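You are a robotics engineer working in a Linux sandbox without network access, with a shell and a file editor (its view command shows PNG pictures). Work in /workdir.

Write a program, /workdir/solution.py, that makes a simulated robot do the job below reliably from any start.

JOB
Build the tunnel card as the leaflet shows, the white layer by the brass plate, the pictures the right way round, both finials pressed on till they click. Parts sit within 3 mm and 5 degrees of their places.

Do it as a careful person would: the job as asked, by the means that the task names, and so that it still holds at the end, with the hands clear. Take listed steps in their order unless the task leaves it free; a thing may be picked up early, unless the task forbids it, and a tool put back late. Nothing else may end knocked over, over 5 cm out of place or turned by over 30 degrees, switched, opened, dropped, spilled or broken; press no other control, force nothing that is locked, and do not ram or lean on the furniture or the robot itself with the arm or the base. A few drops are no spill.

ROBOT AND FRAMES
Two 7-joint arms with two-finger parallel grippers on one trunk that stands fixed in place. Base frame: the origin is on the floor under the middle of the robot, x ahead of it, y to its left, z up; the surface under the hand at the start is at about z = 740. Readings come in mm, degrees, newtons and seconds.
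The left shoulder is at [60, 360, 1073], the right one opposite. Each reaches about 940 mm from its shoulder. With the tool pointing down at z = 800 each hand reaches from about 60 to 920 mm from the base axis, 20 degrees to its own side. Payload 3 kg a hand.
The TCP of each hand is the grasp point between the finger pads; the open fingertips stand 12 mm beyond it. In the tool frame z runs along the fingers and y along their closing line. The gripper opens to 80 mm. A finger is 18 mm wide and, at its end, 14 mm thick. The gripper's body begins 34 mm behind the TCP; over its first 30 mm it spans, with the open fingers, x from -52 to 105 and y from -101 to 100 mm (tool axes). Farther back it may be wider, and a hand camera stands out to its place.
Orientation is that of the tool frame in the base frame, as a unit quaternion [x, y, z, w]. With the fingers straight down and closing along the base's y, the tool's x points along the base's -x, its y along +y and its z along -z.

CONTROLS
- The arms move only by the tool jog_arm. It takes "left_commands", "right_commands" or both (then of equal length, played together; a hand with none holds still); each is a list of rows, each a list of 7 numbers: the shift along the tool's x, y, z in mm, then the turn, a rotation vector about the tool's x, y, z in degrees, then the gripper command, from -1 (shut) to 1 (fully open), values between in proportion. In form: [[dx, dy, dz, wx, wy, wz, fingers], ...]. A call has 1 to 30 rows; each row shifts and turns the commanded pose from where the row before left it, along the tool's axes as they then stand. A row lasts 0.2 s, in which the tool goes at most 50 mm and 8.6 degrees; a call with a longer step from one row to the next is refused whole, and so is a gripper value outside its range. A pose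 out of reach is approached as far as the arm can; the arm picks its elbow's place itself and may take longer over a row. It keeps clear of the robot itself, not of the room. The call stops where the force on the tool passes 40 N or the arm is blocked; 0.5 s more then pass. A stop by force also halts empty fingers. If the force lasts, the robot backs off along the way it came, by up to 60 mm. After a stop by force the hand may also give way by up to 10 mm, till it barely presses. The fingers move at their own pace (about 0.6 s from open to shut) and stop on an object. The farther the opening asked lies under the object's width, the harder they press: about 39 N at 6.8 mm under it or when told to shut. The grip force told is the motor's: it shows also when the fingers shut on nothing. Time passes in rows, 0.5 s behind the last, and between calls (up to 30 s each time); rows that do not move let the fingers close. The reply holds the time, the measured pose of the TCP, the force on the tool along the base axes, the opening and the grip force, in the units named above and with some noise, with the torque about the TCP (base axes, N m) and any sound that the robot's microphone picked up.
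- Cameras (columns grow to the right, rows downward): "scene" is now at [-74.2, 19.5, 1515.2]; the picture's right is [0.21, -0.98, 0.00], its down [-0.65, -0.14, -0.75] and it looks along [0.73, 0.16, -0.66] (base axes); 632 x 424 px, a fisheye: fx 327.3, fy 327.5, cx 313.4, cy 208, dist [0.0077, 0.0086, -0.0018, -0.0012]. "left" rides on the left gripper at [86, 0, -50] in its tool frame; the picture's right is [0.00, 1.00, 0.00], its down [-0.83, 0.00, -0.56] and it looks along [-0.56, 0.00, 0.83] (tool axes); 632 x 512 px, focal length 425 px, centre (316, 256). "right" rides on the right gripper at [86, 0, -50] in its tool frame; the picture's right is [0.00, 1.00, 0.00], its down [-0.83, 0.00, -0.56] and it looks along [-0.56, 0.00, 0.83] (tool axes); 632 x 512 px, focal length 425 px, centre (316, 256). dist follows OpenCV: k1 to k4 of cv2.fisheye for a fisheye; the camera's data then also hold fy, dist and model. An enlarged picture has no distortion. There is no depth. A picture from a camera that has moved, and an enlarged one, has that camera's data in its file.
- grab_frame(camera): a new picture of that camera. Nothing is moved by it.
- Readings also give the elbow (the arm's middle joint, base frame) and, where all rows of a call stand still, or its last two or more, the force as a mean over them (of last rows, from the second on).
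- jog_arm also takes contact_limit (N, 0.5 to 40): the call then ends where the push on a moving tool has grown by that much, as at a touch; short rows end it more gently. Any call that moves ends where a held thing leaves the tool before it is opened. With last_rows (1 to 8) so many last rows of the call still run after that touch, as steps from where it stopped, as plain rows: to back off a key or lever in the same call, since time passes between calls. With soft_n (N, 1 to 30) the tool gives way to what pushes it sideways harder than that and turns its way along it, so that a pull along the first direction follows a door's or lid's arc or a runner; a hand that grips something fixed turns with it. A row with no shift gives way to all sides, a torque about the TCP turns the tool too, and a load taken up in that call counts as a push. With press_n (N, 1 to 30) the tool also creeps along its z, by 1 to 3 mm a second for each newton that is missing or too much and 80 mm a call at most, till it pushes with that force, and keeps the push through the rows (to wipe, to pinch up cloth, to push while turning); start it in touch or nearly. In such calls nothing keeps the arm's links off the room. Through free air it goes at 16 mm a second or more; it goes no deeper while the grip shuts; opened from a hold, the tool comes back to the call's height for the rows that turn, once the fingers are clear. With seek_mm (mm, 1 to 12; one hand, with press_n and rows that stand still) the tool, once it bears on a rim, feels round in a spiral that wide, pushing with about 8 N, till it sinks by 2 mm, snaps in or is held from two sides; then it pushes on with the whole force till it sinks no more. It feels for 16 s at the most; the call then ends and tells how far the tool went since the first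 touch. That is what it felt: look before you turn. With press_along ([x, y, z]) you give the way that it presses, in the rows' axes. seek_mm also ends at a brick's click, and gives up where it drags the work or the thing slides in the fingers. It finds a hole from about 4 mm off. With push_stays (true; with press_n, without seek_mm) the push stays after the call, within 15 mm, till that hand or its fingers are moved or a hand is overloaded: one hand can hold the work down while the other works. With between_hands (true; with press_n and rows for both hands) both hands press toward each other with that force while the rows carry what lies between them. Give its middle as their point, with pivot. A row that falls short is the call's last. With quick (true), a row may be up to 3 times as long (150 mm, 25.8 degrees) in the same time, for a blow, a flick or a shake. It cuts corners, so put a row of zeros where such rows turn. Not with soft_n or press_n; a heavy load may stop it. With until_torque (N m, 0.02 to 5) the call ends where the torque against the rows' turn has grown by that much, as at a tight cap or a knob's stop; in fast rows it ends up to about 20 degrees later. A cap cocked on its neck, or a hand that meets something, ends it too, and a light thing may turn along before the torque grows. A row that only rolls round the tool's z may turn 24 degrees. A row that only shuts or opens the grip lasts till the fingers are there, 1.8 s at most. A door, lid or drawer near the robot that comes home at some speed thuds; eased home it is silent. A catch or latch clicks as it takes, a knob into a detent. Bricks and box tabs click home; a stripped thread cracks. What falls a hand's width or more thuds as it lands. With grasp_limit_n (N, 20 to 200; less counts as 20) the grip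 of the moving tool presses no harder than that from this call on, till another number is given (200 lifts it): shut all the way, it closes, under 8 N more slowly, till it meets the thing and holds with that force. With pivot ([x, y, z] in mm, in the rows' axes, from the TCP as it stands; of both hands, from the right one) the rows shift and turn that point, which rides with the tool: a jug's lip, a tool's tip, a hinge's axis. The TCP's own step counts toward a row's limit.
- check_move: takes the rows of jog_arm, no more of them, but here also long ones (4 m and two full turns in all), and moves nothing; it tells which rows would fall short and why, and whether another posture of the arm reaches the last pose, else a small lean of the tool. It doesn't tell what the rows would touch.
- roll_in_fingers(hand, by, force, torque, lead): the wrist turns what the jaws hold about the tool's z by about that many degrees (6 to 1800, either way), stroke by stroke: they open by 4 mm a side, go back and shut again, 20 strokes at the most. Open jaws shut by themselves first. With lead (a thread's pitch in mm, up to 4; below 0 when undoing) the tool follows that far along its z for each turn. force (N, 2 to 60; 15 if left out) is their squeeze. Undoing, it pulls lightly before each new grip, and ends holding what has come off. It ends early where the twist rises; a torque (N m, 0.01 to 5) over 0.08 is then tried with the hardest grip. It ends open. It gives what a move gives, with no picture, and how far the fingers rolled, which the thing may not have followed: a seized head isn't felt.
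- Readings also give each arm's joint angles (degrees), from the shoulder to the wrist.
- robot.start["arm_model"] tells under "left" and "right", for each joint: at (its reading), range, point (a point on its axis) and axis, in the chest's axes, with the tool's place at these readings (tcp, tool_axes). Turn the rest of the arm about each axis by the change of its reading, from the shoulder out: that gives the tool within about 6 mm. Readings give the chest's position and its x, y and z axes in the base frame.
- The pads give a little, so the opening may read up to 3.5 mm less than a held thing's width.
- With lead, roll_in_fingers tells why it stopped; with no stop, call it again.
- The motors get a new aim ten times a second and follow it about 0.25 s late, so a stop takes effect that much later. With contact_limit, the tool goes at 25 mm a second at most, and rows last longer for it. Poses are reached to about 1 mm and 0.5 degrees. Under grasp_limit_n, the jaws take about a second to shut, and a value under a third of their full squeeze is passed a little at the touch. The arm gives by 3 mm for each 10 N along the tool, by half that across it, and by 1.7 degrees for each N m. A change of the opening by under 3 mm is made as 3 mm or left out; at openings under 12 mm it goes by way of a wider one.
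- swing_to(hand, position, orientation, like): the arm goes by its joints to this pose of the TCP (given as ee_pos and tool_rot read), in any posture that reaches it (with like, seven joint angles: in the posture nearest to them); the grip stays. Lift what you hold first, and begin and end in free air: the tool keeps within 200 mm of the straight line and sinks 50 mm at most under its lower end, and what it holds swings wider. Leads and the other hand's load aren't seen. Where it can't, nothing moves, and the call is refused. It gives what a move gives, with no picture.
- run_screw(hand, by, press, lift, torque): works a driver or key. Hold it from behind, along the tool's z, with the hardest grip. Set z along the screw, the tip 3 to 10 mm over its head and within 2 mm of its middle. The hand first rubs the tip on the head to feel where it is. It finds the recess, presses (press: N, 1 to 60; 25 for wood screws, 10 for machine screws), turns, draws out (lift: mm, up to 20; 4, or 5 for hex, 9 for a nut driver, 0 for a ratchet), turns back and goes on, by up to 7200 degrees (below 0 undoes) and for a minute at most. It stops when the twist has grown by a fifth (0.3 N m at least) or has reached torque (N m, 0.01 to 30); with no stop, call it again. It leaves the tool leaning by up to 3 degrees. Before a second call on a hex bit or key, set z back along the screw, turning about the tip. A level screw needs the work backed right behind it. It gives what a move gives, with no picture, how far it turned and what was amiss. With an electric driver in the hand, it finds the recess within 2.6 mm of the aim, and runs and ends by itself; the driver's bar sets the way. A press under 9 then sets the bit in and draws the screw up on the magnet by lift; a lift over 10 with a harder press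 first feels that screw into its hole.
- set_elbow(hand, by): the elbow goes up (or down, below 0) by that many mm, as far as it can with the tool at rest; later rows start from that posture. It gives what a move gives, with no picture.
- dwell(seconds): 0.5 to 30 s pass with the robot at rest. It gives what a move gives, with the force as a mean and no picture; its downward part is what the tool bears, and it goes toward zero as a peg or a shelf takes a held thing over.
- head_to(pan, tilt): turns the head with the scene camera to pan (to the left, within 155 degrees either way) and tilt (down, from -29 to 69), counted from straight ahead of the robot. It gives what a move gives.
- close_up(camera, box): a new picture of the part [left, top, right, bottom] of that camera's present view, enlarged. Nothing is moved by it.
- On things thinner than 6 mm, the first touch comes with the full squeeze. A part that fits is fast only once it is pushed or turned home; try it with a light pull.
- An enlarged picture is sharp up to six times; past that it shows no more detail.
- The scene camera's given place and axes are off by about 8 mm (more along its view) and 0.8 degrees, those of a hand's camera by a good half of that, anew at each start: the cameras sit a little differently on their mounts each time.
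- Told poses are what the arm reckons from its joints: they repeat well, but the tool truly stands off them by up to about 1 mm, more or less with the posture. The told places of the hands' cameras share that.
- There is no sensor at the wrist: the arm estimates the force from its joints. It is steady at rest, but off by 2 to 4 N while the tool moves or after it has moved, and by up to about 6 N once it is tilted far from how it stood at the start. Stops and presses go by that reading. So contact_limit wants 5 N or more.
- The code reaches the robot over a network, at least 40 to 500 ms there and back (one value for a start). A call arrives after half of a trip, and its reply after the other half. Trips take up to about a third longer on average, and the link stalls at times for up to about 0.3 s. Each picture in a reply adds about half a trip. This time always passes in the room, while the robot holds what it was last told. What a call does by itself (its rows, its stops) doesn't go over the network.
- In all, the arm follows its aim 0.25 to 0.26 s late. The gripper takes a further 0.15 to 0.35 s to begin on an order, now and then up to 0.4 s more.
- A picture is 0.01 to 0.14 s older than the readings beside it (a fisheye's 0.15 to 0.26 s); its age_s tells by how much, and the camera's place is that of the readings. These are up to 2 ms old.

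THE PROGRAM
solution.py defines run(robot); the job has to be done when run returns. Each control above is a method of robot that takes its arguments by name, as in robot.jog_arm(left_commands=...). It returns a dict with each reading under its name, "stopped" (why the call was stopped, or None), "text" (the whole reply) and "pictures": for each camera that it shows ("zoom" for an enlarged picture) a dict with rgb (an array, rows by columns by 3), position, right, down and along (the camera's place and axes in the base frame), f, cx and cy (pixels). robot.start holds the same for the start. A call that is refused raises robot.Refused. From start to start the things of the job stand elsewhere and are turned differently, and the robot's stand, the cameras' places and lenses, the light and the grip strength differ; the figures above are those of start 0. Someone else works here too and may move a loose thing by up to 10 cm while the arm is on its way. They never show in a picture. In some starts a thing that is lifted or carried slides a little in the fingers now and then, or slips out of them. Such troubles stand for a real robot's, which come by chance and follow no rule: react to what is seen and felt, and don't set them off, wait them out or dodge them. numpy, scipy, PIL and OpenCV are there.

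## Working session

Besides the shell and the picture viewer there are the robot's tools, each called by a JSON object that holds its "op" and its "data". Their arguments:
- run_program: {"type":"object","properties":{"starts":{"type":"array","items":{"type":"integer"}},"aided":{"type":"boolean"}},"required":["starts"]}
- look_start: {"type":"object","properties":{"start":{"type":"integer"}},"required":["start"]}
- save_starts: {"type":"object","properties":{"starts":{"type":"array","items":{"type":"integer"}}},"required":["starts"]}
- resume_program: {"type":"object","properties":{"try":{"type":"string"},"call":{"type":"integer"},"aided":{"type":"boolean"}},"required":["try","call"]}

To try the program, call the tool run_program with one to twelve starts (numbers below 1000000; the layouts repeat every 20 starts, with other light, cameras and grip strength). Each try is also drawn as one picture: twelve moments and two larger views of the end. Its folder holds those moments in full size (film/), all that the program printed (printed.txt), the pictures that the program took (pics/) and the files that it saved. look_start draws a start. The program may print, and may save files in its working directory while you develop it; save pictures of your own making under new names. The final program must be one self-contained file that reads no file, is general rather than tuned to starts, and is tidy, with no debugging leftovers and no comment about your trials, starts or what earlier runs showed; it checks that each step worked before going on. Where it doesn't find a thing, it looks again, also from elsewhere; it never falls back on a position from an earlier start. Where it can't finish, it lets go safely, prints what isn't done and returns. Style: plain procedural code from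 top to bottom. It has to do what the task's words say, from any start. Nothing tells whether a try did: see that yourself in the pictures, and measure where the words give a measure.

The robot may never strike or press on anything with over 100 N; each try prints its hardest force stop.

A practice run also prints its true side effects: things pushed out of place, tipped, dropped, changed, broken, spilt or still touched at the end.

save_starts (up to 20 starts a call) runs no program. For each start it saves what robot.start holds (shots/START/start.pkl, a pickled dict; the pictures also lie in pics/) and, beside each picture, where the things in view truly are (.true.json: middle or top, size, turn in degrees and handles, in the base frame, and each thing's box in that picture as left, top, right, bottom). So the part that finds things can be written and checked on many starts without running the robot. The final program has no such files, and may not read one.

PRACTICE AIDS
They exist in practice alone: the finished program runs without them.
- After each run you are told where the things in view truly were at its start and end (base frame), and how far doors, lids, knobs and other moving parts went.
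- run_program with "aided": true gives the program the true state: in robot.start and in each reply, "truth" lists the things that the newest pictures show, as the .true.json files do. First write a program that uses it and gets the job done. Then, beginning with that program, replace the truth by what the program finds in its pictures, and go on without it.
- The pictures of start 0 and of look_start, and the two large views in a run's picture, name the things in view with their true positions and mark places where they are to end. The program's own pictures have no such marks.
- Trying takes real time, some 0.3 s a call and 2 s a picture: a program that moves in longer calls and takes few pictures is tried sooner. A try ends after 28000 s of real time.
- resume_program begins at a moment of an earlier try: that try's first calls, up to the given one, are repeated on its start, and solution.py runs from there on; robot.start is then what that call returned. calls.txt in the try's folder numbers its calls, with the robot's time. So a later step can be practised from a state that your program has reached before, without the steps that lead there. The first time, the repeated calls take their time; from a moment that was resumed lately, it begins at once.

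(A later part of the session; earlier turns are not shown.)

```bash
cd /workdir; grep -n "cand" runs/014_start50/log.txt | head -16 | cut -c1-200; echo; awk '/build_in \(blue layer/,/take/' runs/014_start50/log.txt | head -12 | cut -c1-170;  grep -h -A3 "left the tool" runs/014_*/jog.txt | grep "left the" | cut -c1-150
```

```text
3:  cand plinth False [1] | 1.00 vs [0.6 0.1 1. ] tilt 0/0 yaw -3/-2 | 0.72 vs [-167.5 -177.     1.2] tilt 0/0 yaw 88/-2 | 0.66 vs [-18.8   1.3   2. ] tilt 0/0 yaw 177/-2
4:  cand plinth False [5] | 0.86 vs [ 0.9 -1.7  0.5] tilt 0/0 yaw 178/-2 | 0.56 vs [ 261.2 -195.3    1.2] tilt 0/0 yaw 179/-2 | 0.56 vs [201.3 -87.9   0.8] tilt 0/0 yaw -173/-2
5:  cand plinth False [2] | 0.93 vs [-0.9  0.9  1.3] tilt 0/0 yaw 177/-2 | 0.60 vs [ 18.8 105.3   1. ] tilt 0/0 yaw 179/-2 | 0.45 vs [-23.1 -18.8   1.2] tilt 0/0 yaw 87/-2
6:  cand plinth False [6] | 0.95 vs [ 1.4 -0.8  0.6] tilt 0/0 yaw 177/-2 | 0.56 vs [ -20.  -222.2    0.9] tilt 0/0 yaw -89/-2 | 0.50 vs [ -68.1 -353.3    0.7] tilt 0/0 yaw -90/-2
15:  cand first side False [1, 2, 3, 4, 5, 6, 7, 8] | 0.89 vs [-0.2 -0.2  0.1] tilt 0/0 yaw -92/-92 | 0.82 vs [-0.8 -0.3  0.1] tilt 0/0 yaw -92/-92 | 0.56 vs [ -99.9 -234.8   -0.8] tilt 0/0 yaw -1/-92
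16:  cand second side False [1, 2, 3, 4, 5, 6, 7, 8] | 0.86 vs [-0.8 -0.3  0.1] tilt 0/0 yaw -92/-92 | 0.59 vs [41.5 -1.2 -0.2] tilt 0/0 yaw -91/-92 | 0.56 vs [-100.  -234.7   -0.7] tilt 0/0 yaw -1/-9
17:  cand yellow layer False [1, 2, 3, 4, 5, 6, 7, 8] | 0.95 vs [-0.4  0.   0.3] tilt 0/0 yaw -77/-76 | 0.56 vs [-10.4  42.2  -0.1] tilt 0/0 yaw -77/-76 | 0.49 vs [-12.5  72.    0.3] tilt 0/0 yaw -94/
18:  cand purple layer False [1, 2, 3, 4, 5, 6, 7, 8] | 0.89 vs [ 0.5  0.2 -0.8] tilt 0/0 yaw -76/-76 | 0.48 vs [25.3  0.3  0.1] tilt 1/0 yaw -103/-76 | 0.35 vs [ 17.3 -68.1  -0.9] tilt 0/0 yaw 104/-7
19:  cand red layer False [1, 2, 3, 4, 5, 6, 7, 8] | 0.90 vs [-0.1  0.2 -0. ] tilt 0/0 yaw -77/-76 | 0.51 vs [-17.2  78.7   0.6] tilt 0/0 yaw 101/-76 | 0.38 vs [44.6  0.6 -0. ] tilt 2/0 yaw -76/-76
20:  cand blue layer False [1, 2, 3, 4, 5, 6, 7, 8] | 0.86 vs [ 0.3  0.7 -0.5] tilt 0/0 yaw -77/-76 | 0.58 vs [-9.5 41.   0.2] tilt 0/0 yaw -76/-76 | 0.48 vs [  30.6 -741.1   -0.4] tilt 1/0 yaw 176/-7
21:  cand green layer False [1, 2, 3, 4, 5, 6, 7, 8] | 0.87 vs [-0.2  0.  -0.1] tilt 2/2 yaw -76/-76 | 0.73 vs [  2.2 -10.3   0.2] tilt 2/2 yaw -76/-76 | 0.49 vs [118.1  28.8   0.3] tilt 2/2 yaw 103/-
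22:  cand white layer False [1, 2, 3, 4, 5, 6, 7, 8] | 0.94 vs [-0.4 -0.2  0.2] tilt 3/3 yaw -77/-76 | 0.60 vs [ 212.8 -397.    -0.3] tilt 2/3 yaw -82/-76 | 0.57 vs [ 209.8 -716.7   -0.5] tilt 1/3 yaw
23:  cand top bar False [1, 2, 3, 4, 5, 6, 7, 8] | 0.87 vs [-1.1  0.4 -0.3] tilt 0/0 yaw 88/-92 | 0.61 vs [134.9 -30.4  -0.9] tilt 0/0 yaw 89/-92 | 0.52 vs [165.6 184.7  -2. ] tilt 0/0 yaw -2/-92
24:  cand first finial False [1, 2, 3, 4, 5, 6, 7, 8] | 0.94 vs [-2.5  0.5  1. ] tilt 0/0 yaw 175/84 | 0.91 vs [-1.7  0.7 -0.8] tilt 0/0 yaw -99/-92 | 0.71 vs [  11.9 -105.4   -0.6] tilt 0/0 yaw -65/-
25:  cand second finial False [1, 2, 3, 4, 5, 6, 7, 8] | 0.91 vs [-1.7  0.7 -0.8] tilt 0/0 yaw -100/-92 | 0.71 vs [  12.  -105.7   -0.9] tilt 0/0 yaw -62/-92 | 0.67 vs [  25.4 -230.3   -3.6] tilt 180/
288:  cand top bar False [117, 118, 119, 120, 121, 122, 123, 124] | 0.74 vs [-0.   1.2 -4. ] tilt 0/5 yaw -77/-78 | 0.64 vs [136.1 160.6  -1. ] tilt 0/5 yaw -2/-78 | 0.51 vs [113.5  66.1  -2.3] tilt 0

  build_in (blue layer) c 174 t 314.9
    v[76, 77] blue layer 0.80/[157, 99] d [0.4 0.1 0.8 0.1 0.  0.1] vs [0.5 0.4 0.3] tilt 0/0 yaw -77/-76
    v[76, 77] blue layer 0.89/[157, 96] d [-0.4 -0.1  0.9 -0.2 -0.   0.1] vs [0.6 0.4 0.4] tilt 0/0 yaw 103/-76
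    v[76] blue layer 0.86/[157] d [-0.  -0.1 -0.1 -0.   0.  -0. ] vs [0.7 0.4 0.3] tilt 0/0 yaw 103/-76
    v[77] blue layer 0.92/[96] d [ 0.1  0.1 -0.1  0.  -0.  -0. ] vs [0.4 0.5 0.3] tilt 0/0 yaw 103/-76
    inspect (blue layer) -> True
    misfit (blue layer) -> (227.11 -11.22 106.29)
    misfit (blue layer) -> (227.11 -11.22 106.29)
    plan (blue layer) -> (left [   0.    0.   -3. -180.    0.    0.] 0)
  take (left blue layer [   0.    0.   -3. -180.    0.    0.] 0) c 179 t 325.5
left 128 5 [ 760.7  156.3  854.2 -125.8  128.6    0.2] [ 26.  48. -13.  80.  12.  53.  99.] 77 [0.5 0.  0.1] 0.0 stopped in row 5 (left hand): the hel
right 285 13 [ 671.2 -220.3  903.6  121.7 -132.3    0.9] [  4.  26.  10. 110.  -7.  45. -68.] 179 [-0.2  0.3  0.9] 0.0 stopped in row 4 (right hand): 
right 411 5 [ 646.5 -183.1  787.4  179.5  -12.2    0.7] [  -2.   38.   19.  112.  -22.   33. -141.] 190 [ 1.7 -0.4 -0.4] 0.0 stopped in row 5 (right h
right 269 17 [ 559.1  -99.4  902.9  147.8 -102.8    0.4] [-22.  25.  51. 123. -29.  44. -63.] 243 [ 0.4 -0.5 -2.5] 0.0 stopped in row 7 (right hand): 
```

```bash
cd /workdir && awk '/build_in \(yellow layer/,0' runs/014_start12/log.txt | head -64 | cut -c1-170
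```

```text
  build_in (yellow layer) c 90 t 179.2
    v[39, 40] yellow layer 0.93/[94, 94] d [ 0.5  0.5 -0.1 -0.1  0.  -0. ] vs [-0.1 -0.8  0.1] tilt 0/0 yaw -92/-92
    v[39, 40] yellow layer 0.71/[92, 96] d [-0.5 -0.4 -0.2  0.1 -0.  -0. ] vs [-0.1 -0.7  0. ] tilt 0/0 yaw 88/-92
    v[39] yellow layer 0.91/[94] d [ 0.  -0.  -0.1  0.  -0.  -0. ] vs [-0.1 -0.8  0. ] tilt 0/0 yaw -92/-92
    v[40] yellow layer 0.93/[94] d [-0.1  0.1 -0.1 -0.   0.   0. ] vs [-0.  -0.7 -0. ] tilt 0/0 yaw -92/-92
    inspect (yellow layer) -> True
    misfit (yellow layer) -> (200.89 -11.14 20.14)
    misfit (yellow layer) -> (200.89 -11.14 20.14)
    plan (yellow layer) -> (left [  0.   0.  -3.   0. 180.   0.] 0)
  take (left yellow layer [  0.   0.  -3.   0. 180.   0.] 0) c 95 t 192.9
    v[41] yellow layer 0.69/[80] d [-0.3 -0.3  0.   0.3 -0.   0. ] vs [-0.2 -0.5  0.1] tilt 0/0 yaw -92/-92
  put (left yellow layer) c 102 t 206.9
    v[42] plinth++ 0.94/[215] d [-0.7 -1.4  0.  -0.   0.   0.8] vs [-0.6 -0.5  1.3] tilt 0/0 yaw -111/-112
    v[43] plinth++ 0.95/[185] d [-0.1  2.1 -1.4 -0.  -0.1 -0.9] vs [ 1.4 -1.2 -0.1] tilt 0/0 yaw -112/-112
    v[42, 43] yellow layer 0.80/[53, 52] d [ 1.2 -2.   0.1 -1.4  0.2 -0.3] vs [-1.1  0.9  0.3] tilt 2/0 yaw -112/-112
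    v[44] plinth++ 0.92/[238] d [ 0.1 -0.1 -0.  -0.   0.  -0. ] vs [-0.8 -0.6  1.2] tilt 0/0 yaw -111/-112
    v[45] plinth++ 0.96/[177] d [-0.1  2.3 -1.3 -0.  -0.1 -0.8] vs [ 1.4 -1.4 -0. ] tilt 0/0 yaw -112/-112
    v[44, 45] yellow layer 0.80/[52, 50] d [ 0.1 -0.2 -0.1  0.  -0.  -0.2] vs [-1.5  0.8 -0.2] tilt 0/1 yaw -111/-112
    v[46] plinth++ 0.78/[232] d [-0.2  0.7  0.3 -0.   0.  -0.1] vs [-0.1 -0.7  1.5] tilt 0/0 yaw -111/-112
    v[47] plinth++ 0.90/[145] d [-0.   2.1 -1.  -0.1 -0.1 -0.8] vs [ 1.9 -1.4  0.5] tilt 0/0 yaw -112/-112
    v[46, 47] yellow layer 0.84/[40, 32] d [-0.6  1.3  0.3  0.7  0.4  0.5] vs [-0.5 -0.  -0.2] tilt 1/1 yaw -111/-111
    misfit (yellow layer) -> (1.11 18.31 0.73)
    misfit (yellow layer) -> (1.11 18.31 0.73)
    v[48] plinth++ 0.94/[267] d [-0.2 -0.5  0.  -0.  -0.  -0.1] vs [-0.5 -0.3  1.5] tilt 0/0 yaw -111/-112
    v[49] plinth++ 0.95/[225] d [ 0.1  2.1 -1.7 -0.  -0.1 -0.9] vs [ 1.4 -1.2 -0.3] tilt 0/0 yaw -112/-112
    v[48, 49] yellow layer 1.00/[57, 49] d [-0.6 -0.   0.2  0.1  0.  -0.2] vs [-0.3  0.2  0.7] tilt 0/0 yaw -111/-112
    misfit (yellow layer) -> (0.62 0.23 0.12)
  build_in (purple layer) c 116 t 226.1
    v[50, 51] purple layer 0.75/[140, 147] d [ 0.3 -2.6  1.8 -1.8  0.  -0.6] vs [-0.2 -0.2 -0.9] tilt 1/0 yaw -92/-92
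    v[50, 51] purple layer 0.61/[155, 149] d [-0.3  2.3  2.7  0.6 -0.  -0.6] vs [ 0.1 -0.2 -0. ] tilt 0/0 yaw 88/-92
    v[50] purple layer 0.81/[140] d [-0.1 -0.1  0.2 -0.1  0.  -0. ] vs [-0.3 -0.1 -0.7] tilt 1/0 yaw -92/-92
    v[51] purple layer 0.70/[147] d [ 0.2 -0.1 -0.  -0.  -0.   0. ] vs [-0.2 -0.4 -0.9] tilt 1/0 yaw -92/-92
    inspect (purple layer) -> True
    misfit (purple layer) -> (247.20 -12.74 19.46)
    misfit (purple layer) -> (247.20 -12.74 19.46)
    plan (purple layer) -> (left [   0.    0.   -3. -180.    0.    0.] 0)
  take (left purple layer [   0.    0.   -3. -180.    0.    0.] 0) c 121 t 237.9
    v[52] purple layer 0.94/[81] d [-0.3  0.1  0.1  0.4 -0.   0.4] vs [ 0.2  0.  -0.8] tilt 1/0 yaw -91/-92
    [stopped] stopped in row 5 (left hand): the held thing left the tool; the commanded pose is now the measured one t 249.9 c 128
Setback: the left arm stopped: stopped in row 5 (left hand): the held thing left the tool; the commanded pose is now the measured one
  audit () c 128 t 249.9
    v[53, 54, 55] plinth+++ 0.95/[305, 387, 293] d [ 0.3  1.6 -0.1 -0.   0.  -0.8] vs [ 0.9 -1.2  1.4] tilt 0/0 yaw -112/-112
    v[53] plinth+++ 0.97/[307] d [-0.   0.1  0.1 -0.  -0.  -0.1] vs [ 1.  -1.2  1.5] tilt 0/0 yaw -112/-112
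    v[54] plinth+++ 0.94/[387] d [ 0.  -0.3  0.2 -0.  -0.   0.1] vs [ 0.6 -1.1  1.6] tilt 0/0 yaw -112/-112
    v[55] plinth+++ 0.97/[293] d [-0.1 -0.4 -0.7 -0.  -0.  -0. ] vs [ 0.6 -0.9  0.7] tilt 0/0 yaw -112/-112
    v[53, 54, 55] first side 0.96/[129, 140, 110] d [-0.  -0.  -0.1  0.  -0.   0.2] vs [ 1.  -1.2  0.6] tilt 0/0 yaw -112/-111
    misfit (first side) -> (0.02 -0.13 0.22)
    v[53, 54, 55] second side 0.97/[88, 147, 77] d [ 0.1  0.1  0.1 -0.1  0.2 -0.1] vs [ 0.7 -0.3  0.6] tilt 0/0 yaw 68/68
    misfit (second side) -> (0.17 0.06 0.24)
    v[53, 54, 55] yellow layer 1.00/[45, 61, 60] d [-0.6  0.2  0.2  0.1  0.  -0.1] vs [ 0.8 -0.9  0.6] tilt 0/0 yaw -112/-112
    misfit (yellow layer) -> (0.62 0.18 0.15)
  build_in (purple layer) c 135 t 266.8
  put (left purple layer) c 135 t 266.8
    v[56] plinth+++ 0.92/[253] d [ 0.4 -0.8 -0.  -0.  -0.   0.7] vs [ 0.1 -1.2  1.3] tilt 0/0 yaw -111/-112
    v[57] plinth+++ 0.96/[192] d [-0.4  1.6 -1.1 -0.  -0.1 -0.8] vs [ 1.8 -1.5  0.3] tilt 0/0 yaw -112/-112
    v[56, 57] purple layer 0.40/[53, 76] d [ 1.6 -1.5 -0.  -1.   3.3 -0.8] vs [-158.5 -195.1  119.8] tilt 3/0 yaw -111/-92
Setback: the purple layer does not sit in the fingers as it should
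  audit () c 141 t 285.9
    v[58, 59, 60] plinth+++ 0.92/[325, 310, 304] d [-0.4  0.9  0.   0.   0.  -0.7] vs [ 1.1 -1.2  1.4] tilt 0/0 yaw -112/-112
    v[58] plinth+++ 0.97/[325] d [ 0.  -0.2  0.   0.  -0.   0. ] vs [ 0.9 -1.2  1.4] tilt 0/0 yaw -112/-112
    v[59] plinth+++ 0.97/[310] d [ 0.  -0.  -0.1  0.  -0.  -0.1] vs [ 1.  -1.2  1.3] tilt 0/0 yaw -112/-112
    v[60] plinth+++ 0.94/[304] d [ 0.   0.1  0.5 -0.  -0.   0. ] vs [ 1.1 -1.2  1.9] tilt 0/0 yaw -112/-112
    v[58, 59, 60] first side 0.97/[130, 122, 74] d [ 0.  -0.1 -0.1  0.   0.   0.2] vs [ 1.2 -1.1  0.5] tilt 0/0 yaw -112/-111
    misfit (first side) -> (0.05 -0.14 0.24)
```

```bash
cd /workdir; ls; wc -l src/*.py; cat mk.sh; cat src/a_base.py
```

```text
__pycache__
eng.py
fit0.py
geo.py
lib0.py
mk.sh
mont.py
mot.py
off.py
pics
reach.py
runs
shots
show.py
solution.py
src
start0
sub.py
t1.py
t10.py
t11.py
t12.py
t13.py
t14.py
t2.py
t3.py
t4.py
t5.py
t6.py
t7.py
t8.py
t9.py
v
  207 src/a_base.py
  131 src/b_arm.py
  208 src/c_see.py
  259 src/d_find.py
  343 src/e_job.py
   14 src/r1.py
   48 src/r2.py
   11 src/r3.py
   90 src/z_dev.py
 1311 total
#!/bin/bash
cd /workdir; if [ "$1" = final ]; then cat src/[a-y]_*.py > solution.py; else cat src/[a-y]_*.py src/z_dev.py $1 > solution.py; fi; python -m py_compile solution.py && wc -l solution.py
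"""Builds the tunnel card: two sides, six layers, the top bar and two finials on the plinth.

Lengths are in mm and angles in degrees. A pose is a 4 x 4 matrix in the base frame.
Each part is found by its colour and outline, and measured by fitting its edges to pictures.
"""
import itertools
import math
import types

import cv2
import numpy as np
from numpy.linalg import inv, norm
from scipy.ndimage import gaussian_filter1d, maximum_filter1d
from scipy.optimize import least_squares
from scipy.spatial.transform import Rotation

TABLE = 740.0
CLEAR = TABLE + 150  # whatever travels stays above this height
SIGN = {'left': 1, 'right': -1}
OTHER = {'left': 'right', 'right': 'left'}
S = types.SimpleNamespace()  # all that is known of the robot and the parts


class Setback(Exception):
    """A step went wrong; the part has to be looked for and taken anew."""


# ---------------------------------------------------------------- poses

def frame(place=(0, 0, 0), turn=(0, 0, 0)):
    pose = np.eye(4)
    pose[:3, :3] = Rotation.from_rotvec(turn, degrees=True).as_matrix()
    pose[:3, 3] = place
    return pose


def twist(six):
    return frame(six[:3], six[3:])


def untwist(pose):
    return np.r_[pose[:3, 3], Rotation.from_matrix(pose[:3, :3]).as_rotvec(degrees=True)]


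def apply(pose, points):
    return np.asarray(points, float) @ pose[:3, :3].T + pose[:3, 3]


def raised(pose, by):
    return frame((0, 0, by)) @ pose


def down(place, yaw=0, pitch=0):
    """A tool pose with the fingers down; a positive pitch lowers the camera's side."""
    return frame(place, (0, 0, yaw)) @ frame(turn=(0, 180 - pitch, 0))


def heading(vector):
    return math.degrees(math.atan2(vector[1], vector[0]))


def tilt(pose):
    return math.degrees(math.acos(np.clip(pose[2, 2], -1, 1)))


def wrap(angle):
    return (angle + 180) % 360 - 180


# ---------------------------------------------------------------- shapes
# A shape has straight edges, boxes (x0, x1, y0, y1, z0, z1) that fill it, and round posts
# (x, y, outline of (radius, z) from the top down). Each part's origin is the middle of its top.

def shape(edges, boxes, posts=()):
    return {'edges': np.array(edges, float).reshape(-1, 2, 3), 'boxes': np.array(boxes, float), 'posts': list(posts)}


def loop(points):
    return [(points[i - 1], points[i]) for i in range(len(points))]


def circle(u, v, radius, n):
    return [(u + radius * math.cos(a), v + radius * math.sin(a)) for a in np.arange(n) * 2 * math.pi / n]


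def rectangle(x0, x1, y0, y1, z):
    return loop([(x0, y0, z), (x1, y0, z), (x1, y1, z), (x0, y1, z)])


def box_edges(x0, x1, y0, y1, z0, z1):
    uprights = [((x, y, z0), (x, y, z1)) for x in (x0, x1) for y in (y0, y1)]
    return rectangle(x0, x1, y0, y1, z0) + rectangle(x0, x1, y0, y1, z1) + uprights


def prism(near, far):
    return loop(near) + loop(far) + list(zip(near, far))


def plinth_shape():
    body = (-73, 73, -52, 52, -18, 0)
    slots = rectangle(56.7, 66.7, -30.3, 30.3, 0) + rectangle(-66.7, -56.7, -30.3, 30.3, 0)
    return shape(box_edges(*body) + slots, [body])


def side_shape():
    """The grooves open toward +x."""
    wall, tenon = (-5.5, 0.6, -46, 46, -88, 0), (-4.7, 4.7, -30, 30, -97.5, -88)
    edges, boxes = box_edges(*wall) + box_edges(*tenon), [wall, tenon]
    for rib in range(-42, 43, 14):
        y0, y1 = max(rib - 5.3, -46), min(rib + 5.3, 46)
        t0, t1 = max(rib - 3.1, -46), min(rib + 3.1, 46)
        boxes.append((0.6, 5.5, y0, y1, -88, -3.7))
        edges += [((5.5, t0, 0), (5.5, t1, 0)), ((5.5, y0, -88), (5.5, y1, -88))]
        for y, t in ((y0, t0), (y1, t1)):
            edges += [((0.6, t, 0), (5.5, t, 0)), ((5.5, t, 0), (5.5, y, -3.7)), ((5.5, y, -3.7), (5.5, y, -88))]
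    pin = (-2.5, 0, [(1.5, 14), (2.5, 12), (2.5, 0)])
    return shape(edges, boxes + [(-4.2, -0.8, -1.7, 1.7, 0, 12)], [pin])


def layer_shape(skyline):
    """Seen from the front (-y), x runs to the right; the skyline is the window's lower rim."""
    rims = [[(-60, 0), (-60, -81), (-57, -84), (57, -84), (60, -81), (60, 0)]]
    boxes = [(-60, 60, -1.5, 1.5, -81, 0)]
    if skyline:
        rims.append([(50, -13), (-50, -13)] + skyline)
        boxes = [(-60, 60, -1.5, 1.5, -13, 0), (-60, -50, -1.5, 1.5, -81, 0), (50, 60, -1.5, 1.5, -81, 0)]
        boxes += [(a[0], b[0], -1.5, 1.5, -81, min(a[1], b[1])) for a, b in zip(skyline, skyline[1:])]
    edges = []
    for rim in rims:
        edges += prism([(x, -1.5, z) for x, z in rim], [(x, 1.5, z) for x, z in rim])
    for figure, y in itertools.product(() if skyline else (SUN, CLOUD), (-1.5, 1.5)):
        edges += loop([(x, y, z) for x, z in figure])
    return shape(edges, boxes + [(-57, 57, -1.5, 1.5, -84, -81)])


def bar_shape():
    half = [(-73, -44), (-55, -44), (-55, -10), (55, -10), (55, -44), (73, -44)]
    rim = half + [(-x, -y) for x, y in half]
    edges = prism([(x, y, 0) for x, y in rim], [(x, y, -6) for x, y in rim])
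    for x, z in itertools.product((-64, 64), (0, -6)):
        edges += loop([(*point, z) for point in circle(x, 0, 3.3, 10)])
    return shape(edges, [(-73, 73, -10, 10, -6, 0), (-73, -55, -44, 44, -6, 0), (55, 73, -44, 44, -6, 0)])


def hand_boxes(width):
    """The fingers, the gripper's body and the camera, in the tool frame."""
    w = width / 2
    return np.array([(-10.5, 10.5, w, w + 14, -8, 13), (-10.5, 10.5, -w - 14, -w, -8, 13),
                     (-12, 12, w, w + 26, -34, -8), (-12, 12, -w - 26, -w, -34, -8),
                     (-24, 24, -102, 102, -110, -34), (-52, -24, -16, 16, -75, -34), (60, 100, -22, 22, -90, -46)])


def corners(boxes):
    return np.array([c for b in boxes for c in itertools.product(b[0:2], b[2:4], b[4:6])])


SKYLINES = {  # in the order of building, from the back groove to the front one
    'yellow layer': [],
    'purple layer': [(-50, -49), (8, -49), (18, -40), (28, -38), (31, -19), (35, -15), (39, -19), (42, -38), (50, -37)],
    'red layer': [(-50, -58), (-42, -58), (-40, -48), (-22, -17), (-8, -47), (-6, -58), (50, -58)],
    'blue layer': [(-50, -63), (-36, -56), (-31, -64), (-12, -57), (-7, -65), (14, -55), (19, -64), (40, -54), (50, -62)],
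    'green layer': [(-50, -53), (-44, -68), (-39, -59), (-33, -70), (20, -72), (32, -68), (37, -57), (42, -67), (50, -46)],
    'white layer': [(-50, -74), (50, -74)],
}
SUN = circle(-2.4, -34.2, 15, 16)
CLOUD = [(-45.7, -22.2), (-28.4, -17.7), (-15.5, -22.3), (-17, -26.6), (-29.1, -22.2), (-45, -25.4)]
FINIAL = shape(loop([(*point, -15) for point in circle(0, 0, 3.75, 10)]), [(-5.6, 5.6, -5.6, 5.6, -15, -1.5)],
               [(0, 0, [(6.6, -1.5), (8.05, -4.2), (8.05, -15)])])
SHAPES = {'plinth': plinth_shape(), 'first side': side_shape(), 'second side': side_shape(),
          **{name: layer_shape(skyline) for name, skyline in SKYLINES.items()},
          'top bar': bar_shape(), 'first finial': FINIAL, 'second finial': FINIAL}
# Where each part belongs, in the plinth's frame; the brass plate is on the plinth's -y face.
PLACES = {'plinth': frame(), 'first side': frame((-61.6, 0, 88)), 'second side': frame((61.6, 0, 88), (0, 0, 180)),
          **{name: frame((0, 35 - 14 * i, 84)) for i, name in enumerate(SKYLINES)},
          'top bar': frame((0, 0, 94)), 'first finial': frame((-64, 0, 109)), 'second finial': frame((64, 0, 109))}

STANDS_ON = {'plinth': 2, 'side': 11, 'layer': 9, 'bar': 17.5, 'finial': 5}  # a laid-out part's foot over the table


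def kind(name):
    return name.split()[-1]


def centre(name):
    points = corners(SHAPES[name]['boxes'])
    return (points.min(0) + points.max(0)) / 2


def skin(name, n):
    """Points strewn over the part's faces."""
    rng, boxes = np.random.default_rng(0), SHAPES[name]['boxes']
    size = boxes[:, 1::2] - boxes[:, 0::2]
    which = rng.choice(len(boxes), n, p=size.prod(1) / size.prod(1).sum())
    along = rng.uniform(0.15, 0.85, (n, 3))
    along[np.arange(n), rng.integers(3, size=n)] = rng.integers(2, size=n)
    return boxes[which, 0::2] + size[which] * along


def outline(names):
    return np.vstack([apply(S.pose[name], corners(SHAPES[name]['boxes'])) for name in names])


def solids(skip=()):
    """The poses and boxes of all parts whose place is known."""
    return [(pose, SHAPES[name]['boxes']) for name, pose in S.pose.items() if name not in skip]
```

```bash
cd /workdir; cat src/b_arm.py; cat src/c_see.py
```

```text
# ---------------------------------------------------------------- the arms

def tool(hand):
    pose = frame(S.reply[hand + '_ee_pos'])
    pose[:3, :3] = Rotation.from_quat(S.reply[hand + '_tool_rot']).as_matrix()
    return pose


def width(hand):
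    return S.reply[hand + '_width']


def shoulder(hand):
    return np.add(S.robot.start['chest position'], S.robot.start['arm_model'][hand]['point'][0])


def arm_state(hand, pose):
    """The reach that the arm has to spare at this tool pose, and the angle of its last joint."""
    x, y, z = apply(inv(pose), shoulder(hand))
    spare = 719 - math.hypot(math.hypot(x, y) - 88, z + 207)
    return spare, wrap(SIGN[hand] * heading((x, y)) + 45) - 45


def strain(hand, pose):
    """0 for an easy tool pose; it grows toward the trunk, the end of the arm's reach and that of the wrist's range."""
    spare, roll = arm_state(hand, pose)
    cramped = max(0, 250 - norm(apply(pose, (0, 0, -207))[:2])) + max(0, spare - 430)
    return max(0, 30 - spare) ** 2 / 60 + 100 * (spare < 3) + max(0, abs(roll + 45) - 150) / 5 + cramped / 4


def jog(hand, rows, **options):
    """Plays the rows; returns why they stopped short, or None."""
    for i in range(0, len(rows), 30):
        commands = [[*map(float, row), S.grip[hand]] for row in rows[i:i + 30]]
        S.reply = S.robot.jog_arm(**{hand + '_commands': commands}, **options)
        S.clicked |= 'snap' in S.reply['text']
        if S.held[hand]:
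            S.pose[S.held[hand]] = tool(hand) @ S.hold[hand]
        if S.reply['stopped']:
            return S.reply['stopped']
    return None


def follow(hand, poses, step=40, **options):
    """Moves the tool through the poses in straight lines."""
    rows, now = [], tool(hand)
    for pose in poses:
        d = untwist(inv(now) @ pose)
        n = math.ceil(max(norm(d[:3]) / step, norm(d[3:]) / 8))
        rows += [np.r_[Rotation.from_rotvec(-d[3:] * i / n, degrees=True).apply(d[:3]), d[3:]] / n for i in range(n)]
        now = pose
    return jog(hand, rows + [np.zeros(6)], **options)


def move(hand, poses, step=40, **options):
    """Like follow, for a way that ought to be free."""
    why = follow(hand, poses, step, **options)
    if why:
        raise Setback(f'the {hand} arm stopped: {why}')


def fingers(hand, opening):
    S.grip[hand] = opening / 40 - 1
    jog(hand, np.zeros((4, 6)))


def above_all(hand, pose):
    """The pose, raised till the hand and its load clear everything on the table."""
    points = corners(hand_boxes(width(hand)))
    if S.held[hand]:
        points = np.vstack([points, apply(S.hold[hand], corners(SHAPES[S.held[hand]]['boxes']))])
    return raised(pose, max(0, CLEAR - apply(pose, points)[:, 2].min()))


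def cross_over(hand, goal):
    """Goes up, across and down to the goal, turning the way round that the wrist allows."""
    S.parked[hand], start = False, tool(hand)
    turn = Rotation.from_matrix(goal[:3, :3] @ start[:3, :3].T)
    spin = wrap(2 * heading(turn.as_quat()[[3, 2]]))
    lean = (Rotation.from_euler('z', -spin, degrees=True) * turn).as_rotvec(degrees=True)
    if abs(spin) > 25:
        wanted = SIGN[hand] * (arm_state(hand, goal)[1] - S.reply[hand + '_joint angles'][6])
        spin += 360 * round((wanted - spin) / 360)
    shift = goal[:3, 3] - start[:3, 3]
    n = math.ceil(max(norm(shift) / 36, math.hypot(spin, norm(lean)) / 7.5, 1))
    poses = []
    for s in np.linspace(0, 1, n + 1):
        pose = frame(turn=(0, 0, spin * s)) @ frame(turn=lean * s) @ start
        pose[:3, 3] = start[:3, 3] + shift * s
        poses.append(above_all(hand, pose))
    move(hand, poses + [goal])


def park(hand):
    """Takes the hand out to its own side and gives the arm its plain posture back."""
    if S.parked[hand]:
        return
    home = down((520, SIGN[hand] * 500, TABLE + 300))
    cross_over(hand, home)
    if abs(S.reply[hand + '_joint angles'][2]) > 25:
        S.reply = S.robot.swing_to(hand=hand, position=home[:3, 3].tolist(), orientation=[0, 1, 0, 0],
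                                   like=[-17, -5, 0, 130, 0, 55, -17])
    S.parked[hand] = True


def travel(hand, goal):
    park(OTHER[hand])
    cross_over(hand, goal)


def arm_gap(hand, pose):
    """How far the arm would, at this tool pose, be from the other arm as that now stands."""
    def links(pose, elbow):
        wrist = apply(pose, (0, 0, -207))
        return np.vstack([np.linspace(pose[:3, 3], wrist, 3), np.linspace(wrist, elbow, 4)])
    own = links(pose, (shoulder(hand) + pose[:3, 3]) / 2 + (-100, 0, 300))
    return norm(own[:, None] - links(tool(OTHER[hand]), S.reply[OTHER[hand] + '_elbow']), axis=2).min()


def clash(pose, opening, solids):
    """How much of the hand would, at this tool pose, lie within 3 mm of the solids or under the table."""
    axes = [[np.linspace(b[i], b[i + 1], 2 + int((b[i + 1] - b[i]) / 8)) for i in (0, 2, 4)] for b in hand_boxes(opening)]
    points = apply(pose, np.vstack([np.stack(np.meshgrid(*a), -1).reshape(-1, 3) for a in axes]))
    points = points[points[:, 2] < CLEAR]
    hit = points[:, 2] < TABLE
    for place, boxes in solids:
        p = apply(inv(place), points)[:, None]
        hit |= ((p > boxes[:, 0::2] - 3) & (p < boxes[:, 1::2] + 3)).all(2).any(1)
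    return int(hit.sum())


# ---------------------------------------------------------------- pictures and edge fits

MOUNT = frame((86, 0, -50), (0, -34.2, 0)) @ frame(turn=(0, 0, 90))  # a hand's camera in the tool frame


def eye_pose(target, distance, yaw, elevation):
    """The tool pose whose camera faces the target, looking along that yaw and so steeply down."""
    pose = down((0, 0, 0), yaw, 55.8 - elevation)
    eye = pose @ MOUNT
    pose[:3, 3] = target - distance * eye[:3, 2] - eye[:3, 3]
    return pose


def view_from(hand, pose):
    """The data of the hand's camera at this tool pose, and the hands that may stand in its way."""
    hands = [(pose, hand_boxes(width(hand))[:5]), (tool(OTHER[hand]), hand_boxes(width(OTHER[hand])))]
    return {'hand': hand, 'eye': pose @ MOUNT @ S.mount_error[hand], 'f': 425, 'centre': np.array([316, 256]),
            'size': np.array([632, 512]), 'hands': hands}


def picture(hand, points=None):
    """A view from the hand's camera, enlarged on the points if there are any."""
    view = view_from(hand, tool(hand))
    if points is None:
        shot = S.robot.grab_frame(camera=hand)['pictures'][hand]
    else:
        uv = np.clip(pixels(view, points), 0, view['size'])
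        least = max(1 / 6, 85 / norm(points - view['eye'][:3, 3], axis=1).min())
        half = view['centre'] * min(1, max(least, *(np.ptp(uv, axis=0) * 1.1 + 30) / view['size']))
        middle = np.clip((uv.min(0) + uv.max(0)) / 2, half, view['size'] - half)
        box = np.rint(np.r_[middle - half, middle + half]).astype(int).tolist()
        shot = S.robot.close_up(camera=hand, box=box)['pictures']['zoom']
    told = frame(shot['position'])
    told[:3, :3] = Rotation.from_matrix(np.column_stack([shot['right'], shot['down'], shot['along']])).as_matrix()
    return {**view, 'told': told, 'eye': told @ S.mount_error[hand], 'f': shot['f'],
            'centre': np.array([shot['cx'], shot['cy']]), 'size': np.array(shot['rgb'].shape[1::-1]),
            'image': cv2.GaussianBlur(shot['rgb'].astype(np.float32), (0, 0), 0.7)}


def viewpoint(hand, names, distance, wish):
    """The tool pose that suits the arm, shows most of the parts, and meets the wish (a cost of yaw and elevation)."""
    points = np.vstack([apply(S.pose[name], skin(name, 20)) for name in names])
    target, options = (points.min(0) + points.max(0)) / 2, []
    outward = heading(target - shoulder(hand))
    for turn, elevation, far in itertools.product(range(-105, 106, 15), (30, 42, 54, 66), (0, 60)):
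        wanted = eye_pose(target, distance + far, outward + turn, elevation)
        pose = above_all(hand, wanted)
        beyond = apply(pose, corners(hand_boxes(80)))[:, 0].max() - S.back
        cost = strain(hand, pose) + wish(outward + turn, elevation) + abs(turn) / 100 + far / 60 + S.rng.random() * S.setbacks
        cost += (pose[2, 3] - wanted[2, 3]) / 20 + max(0, beyond) / 3 + max(0, 250 - arm_gap(hand, pose)) / 3
        options.append((cost + 10 * (1 - in_sight(view_from(hand, pose), points, solids(skip=names)).mean()), pose))
    return min(options, key=lambda option: option[0])[1]


def look_round(hand, names, distance, count):
    """Enlarged views of the parts from so many different sides."""
    park(OTHER[hand])
    views = []

    def wish(yaw, elevation):
        return abs(elevation - 54) / 20 + sum(max(0, 55 - abs(wrap(yaw - heading(view['eye'][:, 2])))) / 8 for view in views)

    for _ in range(count):
        cross_over(hand, viewpoint(hand, names, distance, wish))
        views.append(picture(hand, outline(names)))
    return views


def pixels(view, points):
    d = apply(inv(view['eye']), points)
    return view['centre'] + view['f'] * d[..., :2] / np.maximum(d[..., 2:], 1)


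def sample(image, uv):
    """The image's values at these pixel places; uv has three axes."""
    uv = (uv - 0.5).astype(np.float32)
    return cv2.remap(image, uv[..., 0], uv[..., 1], cv2.INTER_LINEAR, borderMode=cv2.BORDER_REPLICATE)


def in_sight(view, points, blockers):
    """Which of the points lie in the picture with nothing in front of them."""
    uv = pixels(view, points)
    seen = ((uv > 3) & (uv < view['size'] - 3)).all(1)
    for pose, boxes in blockers + view['hands']:
        eye = apply(inv(pose), view['eye'][:3, 3])
        rays = apply(inv(pose), points[seen])[:, None] - eye + 1e-9
        t0, t1 = (boxes[:, 0::2] + 0.05 - eye) / rays, (boxes[:, 1::2] - 0.05 - eye) / rays
        enter, leave = np.minimum(t0, t1).max(2), np.maximum(t0, t1).min(2)
        seen[seen] = ~((enter < leave) & (enter < 1) & (leave > 0)).any(1)
    return seen


def post_edges(post, eye):
    """The outline and the rims of a round post, as they show from the eye."""
    x, y, outline = post
    facing = math.atan2(eye[1] - y, eye[0] - x)
    angles = facing + np.linspace(-0.5, 1.5, 17) * math.pi
    rings = [np.column_stack([x + r * np.cos(angles), y + r * np.sin(angles), np.full(17, z)]) for r, z in outline]
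    edges = [(a[i], b[i]) for a, b in zip(rings, rings[1:]) for i in (0, 8)]
    for ring, whole in ((rings[0], eye[2] > outline[0][1]), (rings[-1], eye[2] < outline[-1][1])):
        edges += list(zip(ring[:16 if whole else 8], ring[1:]))
    return np.array(edges)


def visible_pieces(view, poses, blockers):
    """The parts' edges that show in the view, cut into short pieces (base frame)."""
    edges = []
    for name, pose in poses.items():
        eye = apply(inv(pose), view['eye'][:3, 3])
        edges += [apply(pose, e) for e in (SHAPES[name]['edges'], *(post_edges(p, eye) for p in SHAPES[name]['posts']))]
    edges = np.vstack(edges)
    uv, length = pixels(view, edges), norm(edges[:, 1] - edges[:, 0], axis=1)
    counts = np.ceil(np.minimum(norm(uv[:, 1] - uv[:, 0], axis=1) / 28, length / 1.5)).astype(int)
    which = np.repeat(np.arange(len(edges)), counts)
    number = np.arange(len(which)) - np.repeat(np.cumsum(counts) - counts, counts)
    along = (number[:, None] + (0.1, 0.9)) / counts[which, None]
    pieces = edges[which, :1] + (edges[which, 1:] - edges[which, :1]) * along[..., None]
    uv = pixels(view, pieces)
    own = [(pose, SHAPES[name]['boxes']) for name, pose in poses.items()]
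    seen = in_sight(view, pieces.reshape(-1, 3), own + blockers).reshape(-1, 2).all(1)
    return pieces[seen & (norm(uv[:, 1] - uv[:, 0], axis=1) > 1.5)]


def edge_profiles(view, pieces, offsets):
    """For each piece: its middle and normal in the picture, and how strong an edge is at each offset across it."""
    ends = pixels(view, pieces)
    run = ends[:, 1] - ends[:, 0]
    normals = run[:, ::-1] * (-1, 1) / (norm(run, axis=1, keepdims=True) + 1e-9)
    across = normals[:, None] * np.pad(offsets, 2, 'reflect', reflect_type='odd')[:, None]
    colours = sum(sample(view['image'], (ends[:, 0] + run * t)[:, None] + across) for t in np.linspace(0, 1, 7)) / 7
    contrast = norm(colours[:, 4:] - colours[:, :-4], axis=2) / ((colours[:, 4:] + colours[:, :-4]).mean(2) / 2 + 25)
    return ends.mean(1), normals, contrast


def nearest_edges(view, pieces, reach):
    """For each piece: the nearest edge point in the picture, the normal, and a weight that is 0 if there is none."""
    offsets = np.arange(-reach, reach + 0.1, 0.5)
    middles, normals, c = edge_profiles(view, pieces, offsets)
    peak = (c[:, 1:-1] >= c[:, :-2]) & (c[:, 1:-1] > c[:, 2:]) & (c[:, 1:-1] > 0.035)
    weights = peak * c[:, 1:-1] / (c[:, 1:-1] + 0.15)
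    i, k = np.arange(len(c)), (weights * np.exp(-2 * (offsets[1:-1] / reach) ** 2)).argmax(1)
    left, top, right = c[i, k], c[i, k + 1], c[i, k + 2]
    offset = offsets[k + 1] + np.clip(0.25 * (left - right) / np.minimum(left - 2 * top + right, -1e-6), -0.5, 0.5)
    return middles + normals * offset[:, None], normals, weights[i, k]


def best_change(x, step, slopes, strength, offsets):
    """Random search, ever finer, for the change of x that lays most pieces on edges."""
    rng, best = np.random.default_rng(0), np.zeros((1, 6))
    pitch = offsets[1] - offsets[0]
    spread = norm(slopes, axis=1).mean() / pitch
    while True:
        size = max(1, int(step * spread / 4))
        blurred = gaussian_filter1d(maximum_filter1d(strength, size, axis=1), size / 2, axis=1)
        tries = np.vstack([best, best[rng.integers(len(best), size=3000)] + step * rng.normal(size=(3000, 6))])
        k = np.clip(np.rint((tries @ slopes.T - offsets[0]) / pitch).astype(int), 0, len(offsets) - 1)
        score = blurred[np.arange(len(slopes)), k].mean(1) - 0.002 * ((x + tries) ** 2).sum(1)
        best = tries[np.argsort(-score)[:40]]
        if step * spread < 1.2:
            return best[0]
        step *= 0.6


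def fit(views, poses, sigma, about):
    """Moves the parts together till their edges match the views.

    sigma tells how far they may be off along and round the axes of the frame `about`.
    Returns the motion and the share of their edges that the pictures then bear out.
    """
    blockers, x = solids(skip=poses), np.zeros(6)

    def motion(x):
        return about @ twist(x * sigma) @ inv(about)

    def sighting(view, reach):
        pieces = visible_pieces(view, {name: motion(x) @ pose for name, pose in poses.items()}, blockers)
        if len(pieces) < 6:
            return None
        points, normals, weights = nearest_edges(view, pieces, reach)
        middles = pixels(view, pieces).mean(1)
        nudged = [pixels(view, apply(motion(x + 0.01 * d) @ inv(motion(x)), pieces)).mean(1) for d in np.eye(6)]
        return view, pieces, ((np.array(nudged) - middles) * normals).sum(2).T / 0.01, ((points - middles) * normals).sum(1), weights

    for step, reach in ((1.3, 3), (0.6, 3), (0.3, 3), (0, 6), (0, 3), (0, 3)):
        seen = [s for s in (sighting(view, reach) for view in views) if s]
        if not seen:
            return np.eye(4), 0.0
        slopes, gaps, weights = (np.concatenate([s[i] for s in seen]) for i in (2, 3, 4))
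        if step:
            offsets = np.arange(-120, 121) * max(0.5, step * norm(slopes, axis=1).mean() / 50)
            contrast = np.vstack([edge_profiles(view, pieces, offsets)[2] for view, pieces, *_ in seen])
            x = x + best_change(x, step, slopes, contrast / (contrast + 0.15), offsets)
            continue
        for _ in range(4):
            trust = weights / (1 + (4 * gaps / reach) ** 2) * min(1, 40 * len(seen) / len(gaps))
            change = np.linalg.solve(slopes.T * trust @ slopes + np.eye(6), slopes.T * trust @ gaps - x)
            x, gaps = x + change, gaps - slopes @ change
    return motion(x), float(np.mean((weights > 0) & (np.abs(gaps) < 1.5)))


def measure(views, names, sigma, about=None, least=0.6):
    """Corrects the poses of these parts by the views; tells whether they show them there."""
    poses = {name: S.pose[name] for name in names}
    motion, share = fit(views, poses, sigma, poses[names[0]] if about is None else about)
    if share < least:
        return False
    S.pose.update({name: motion @ pose for name, pose in poses.items()})
    return True
```

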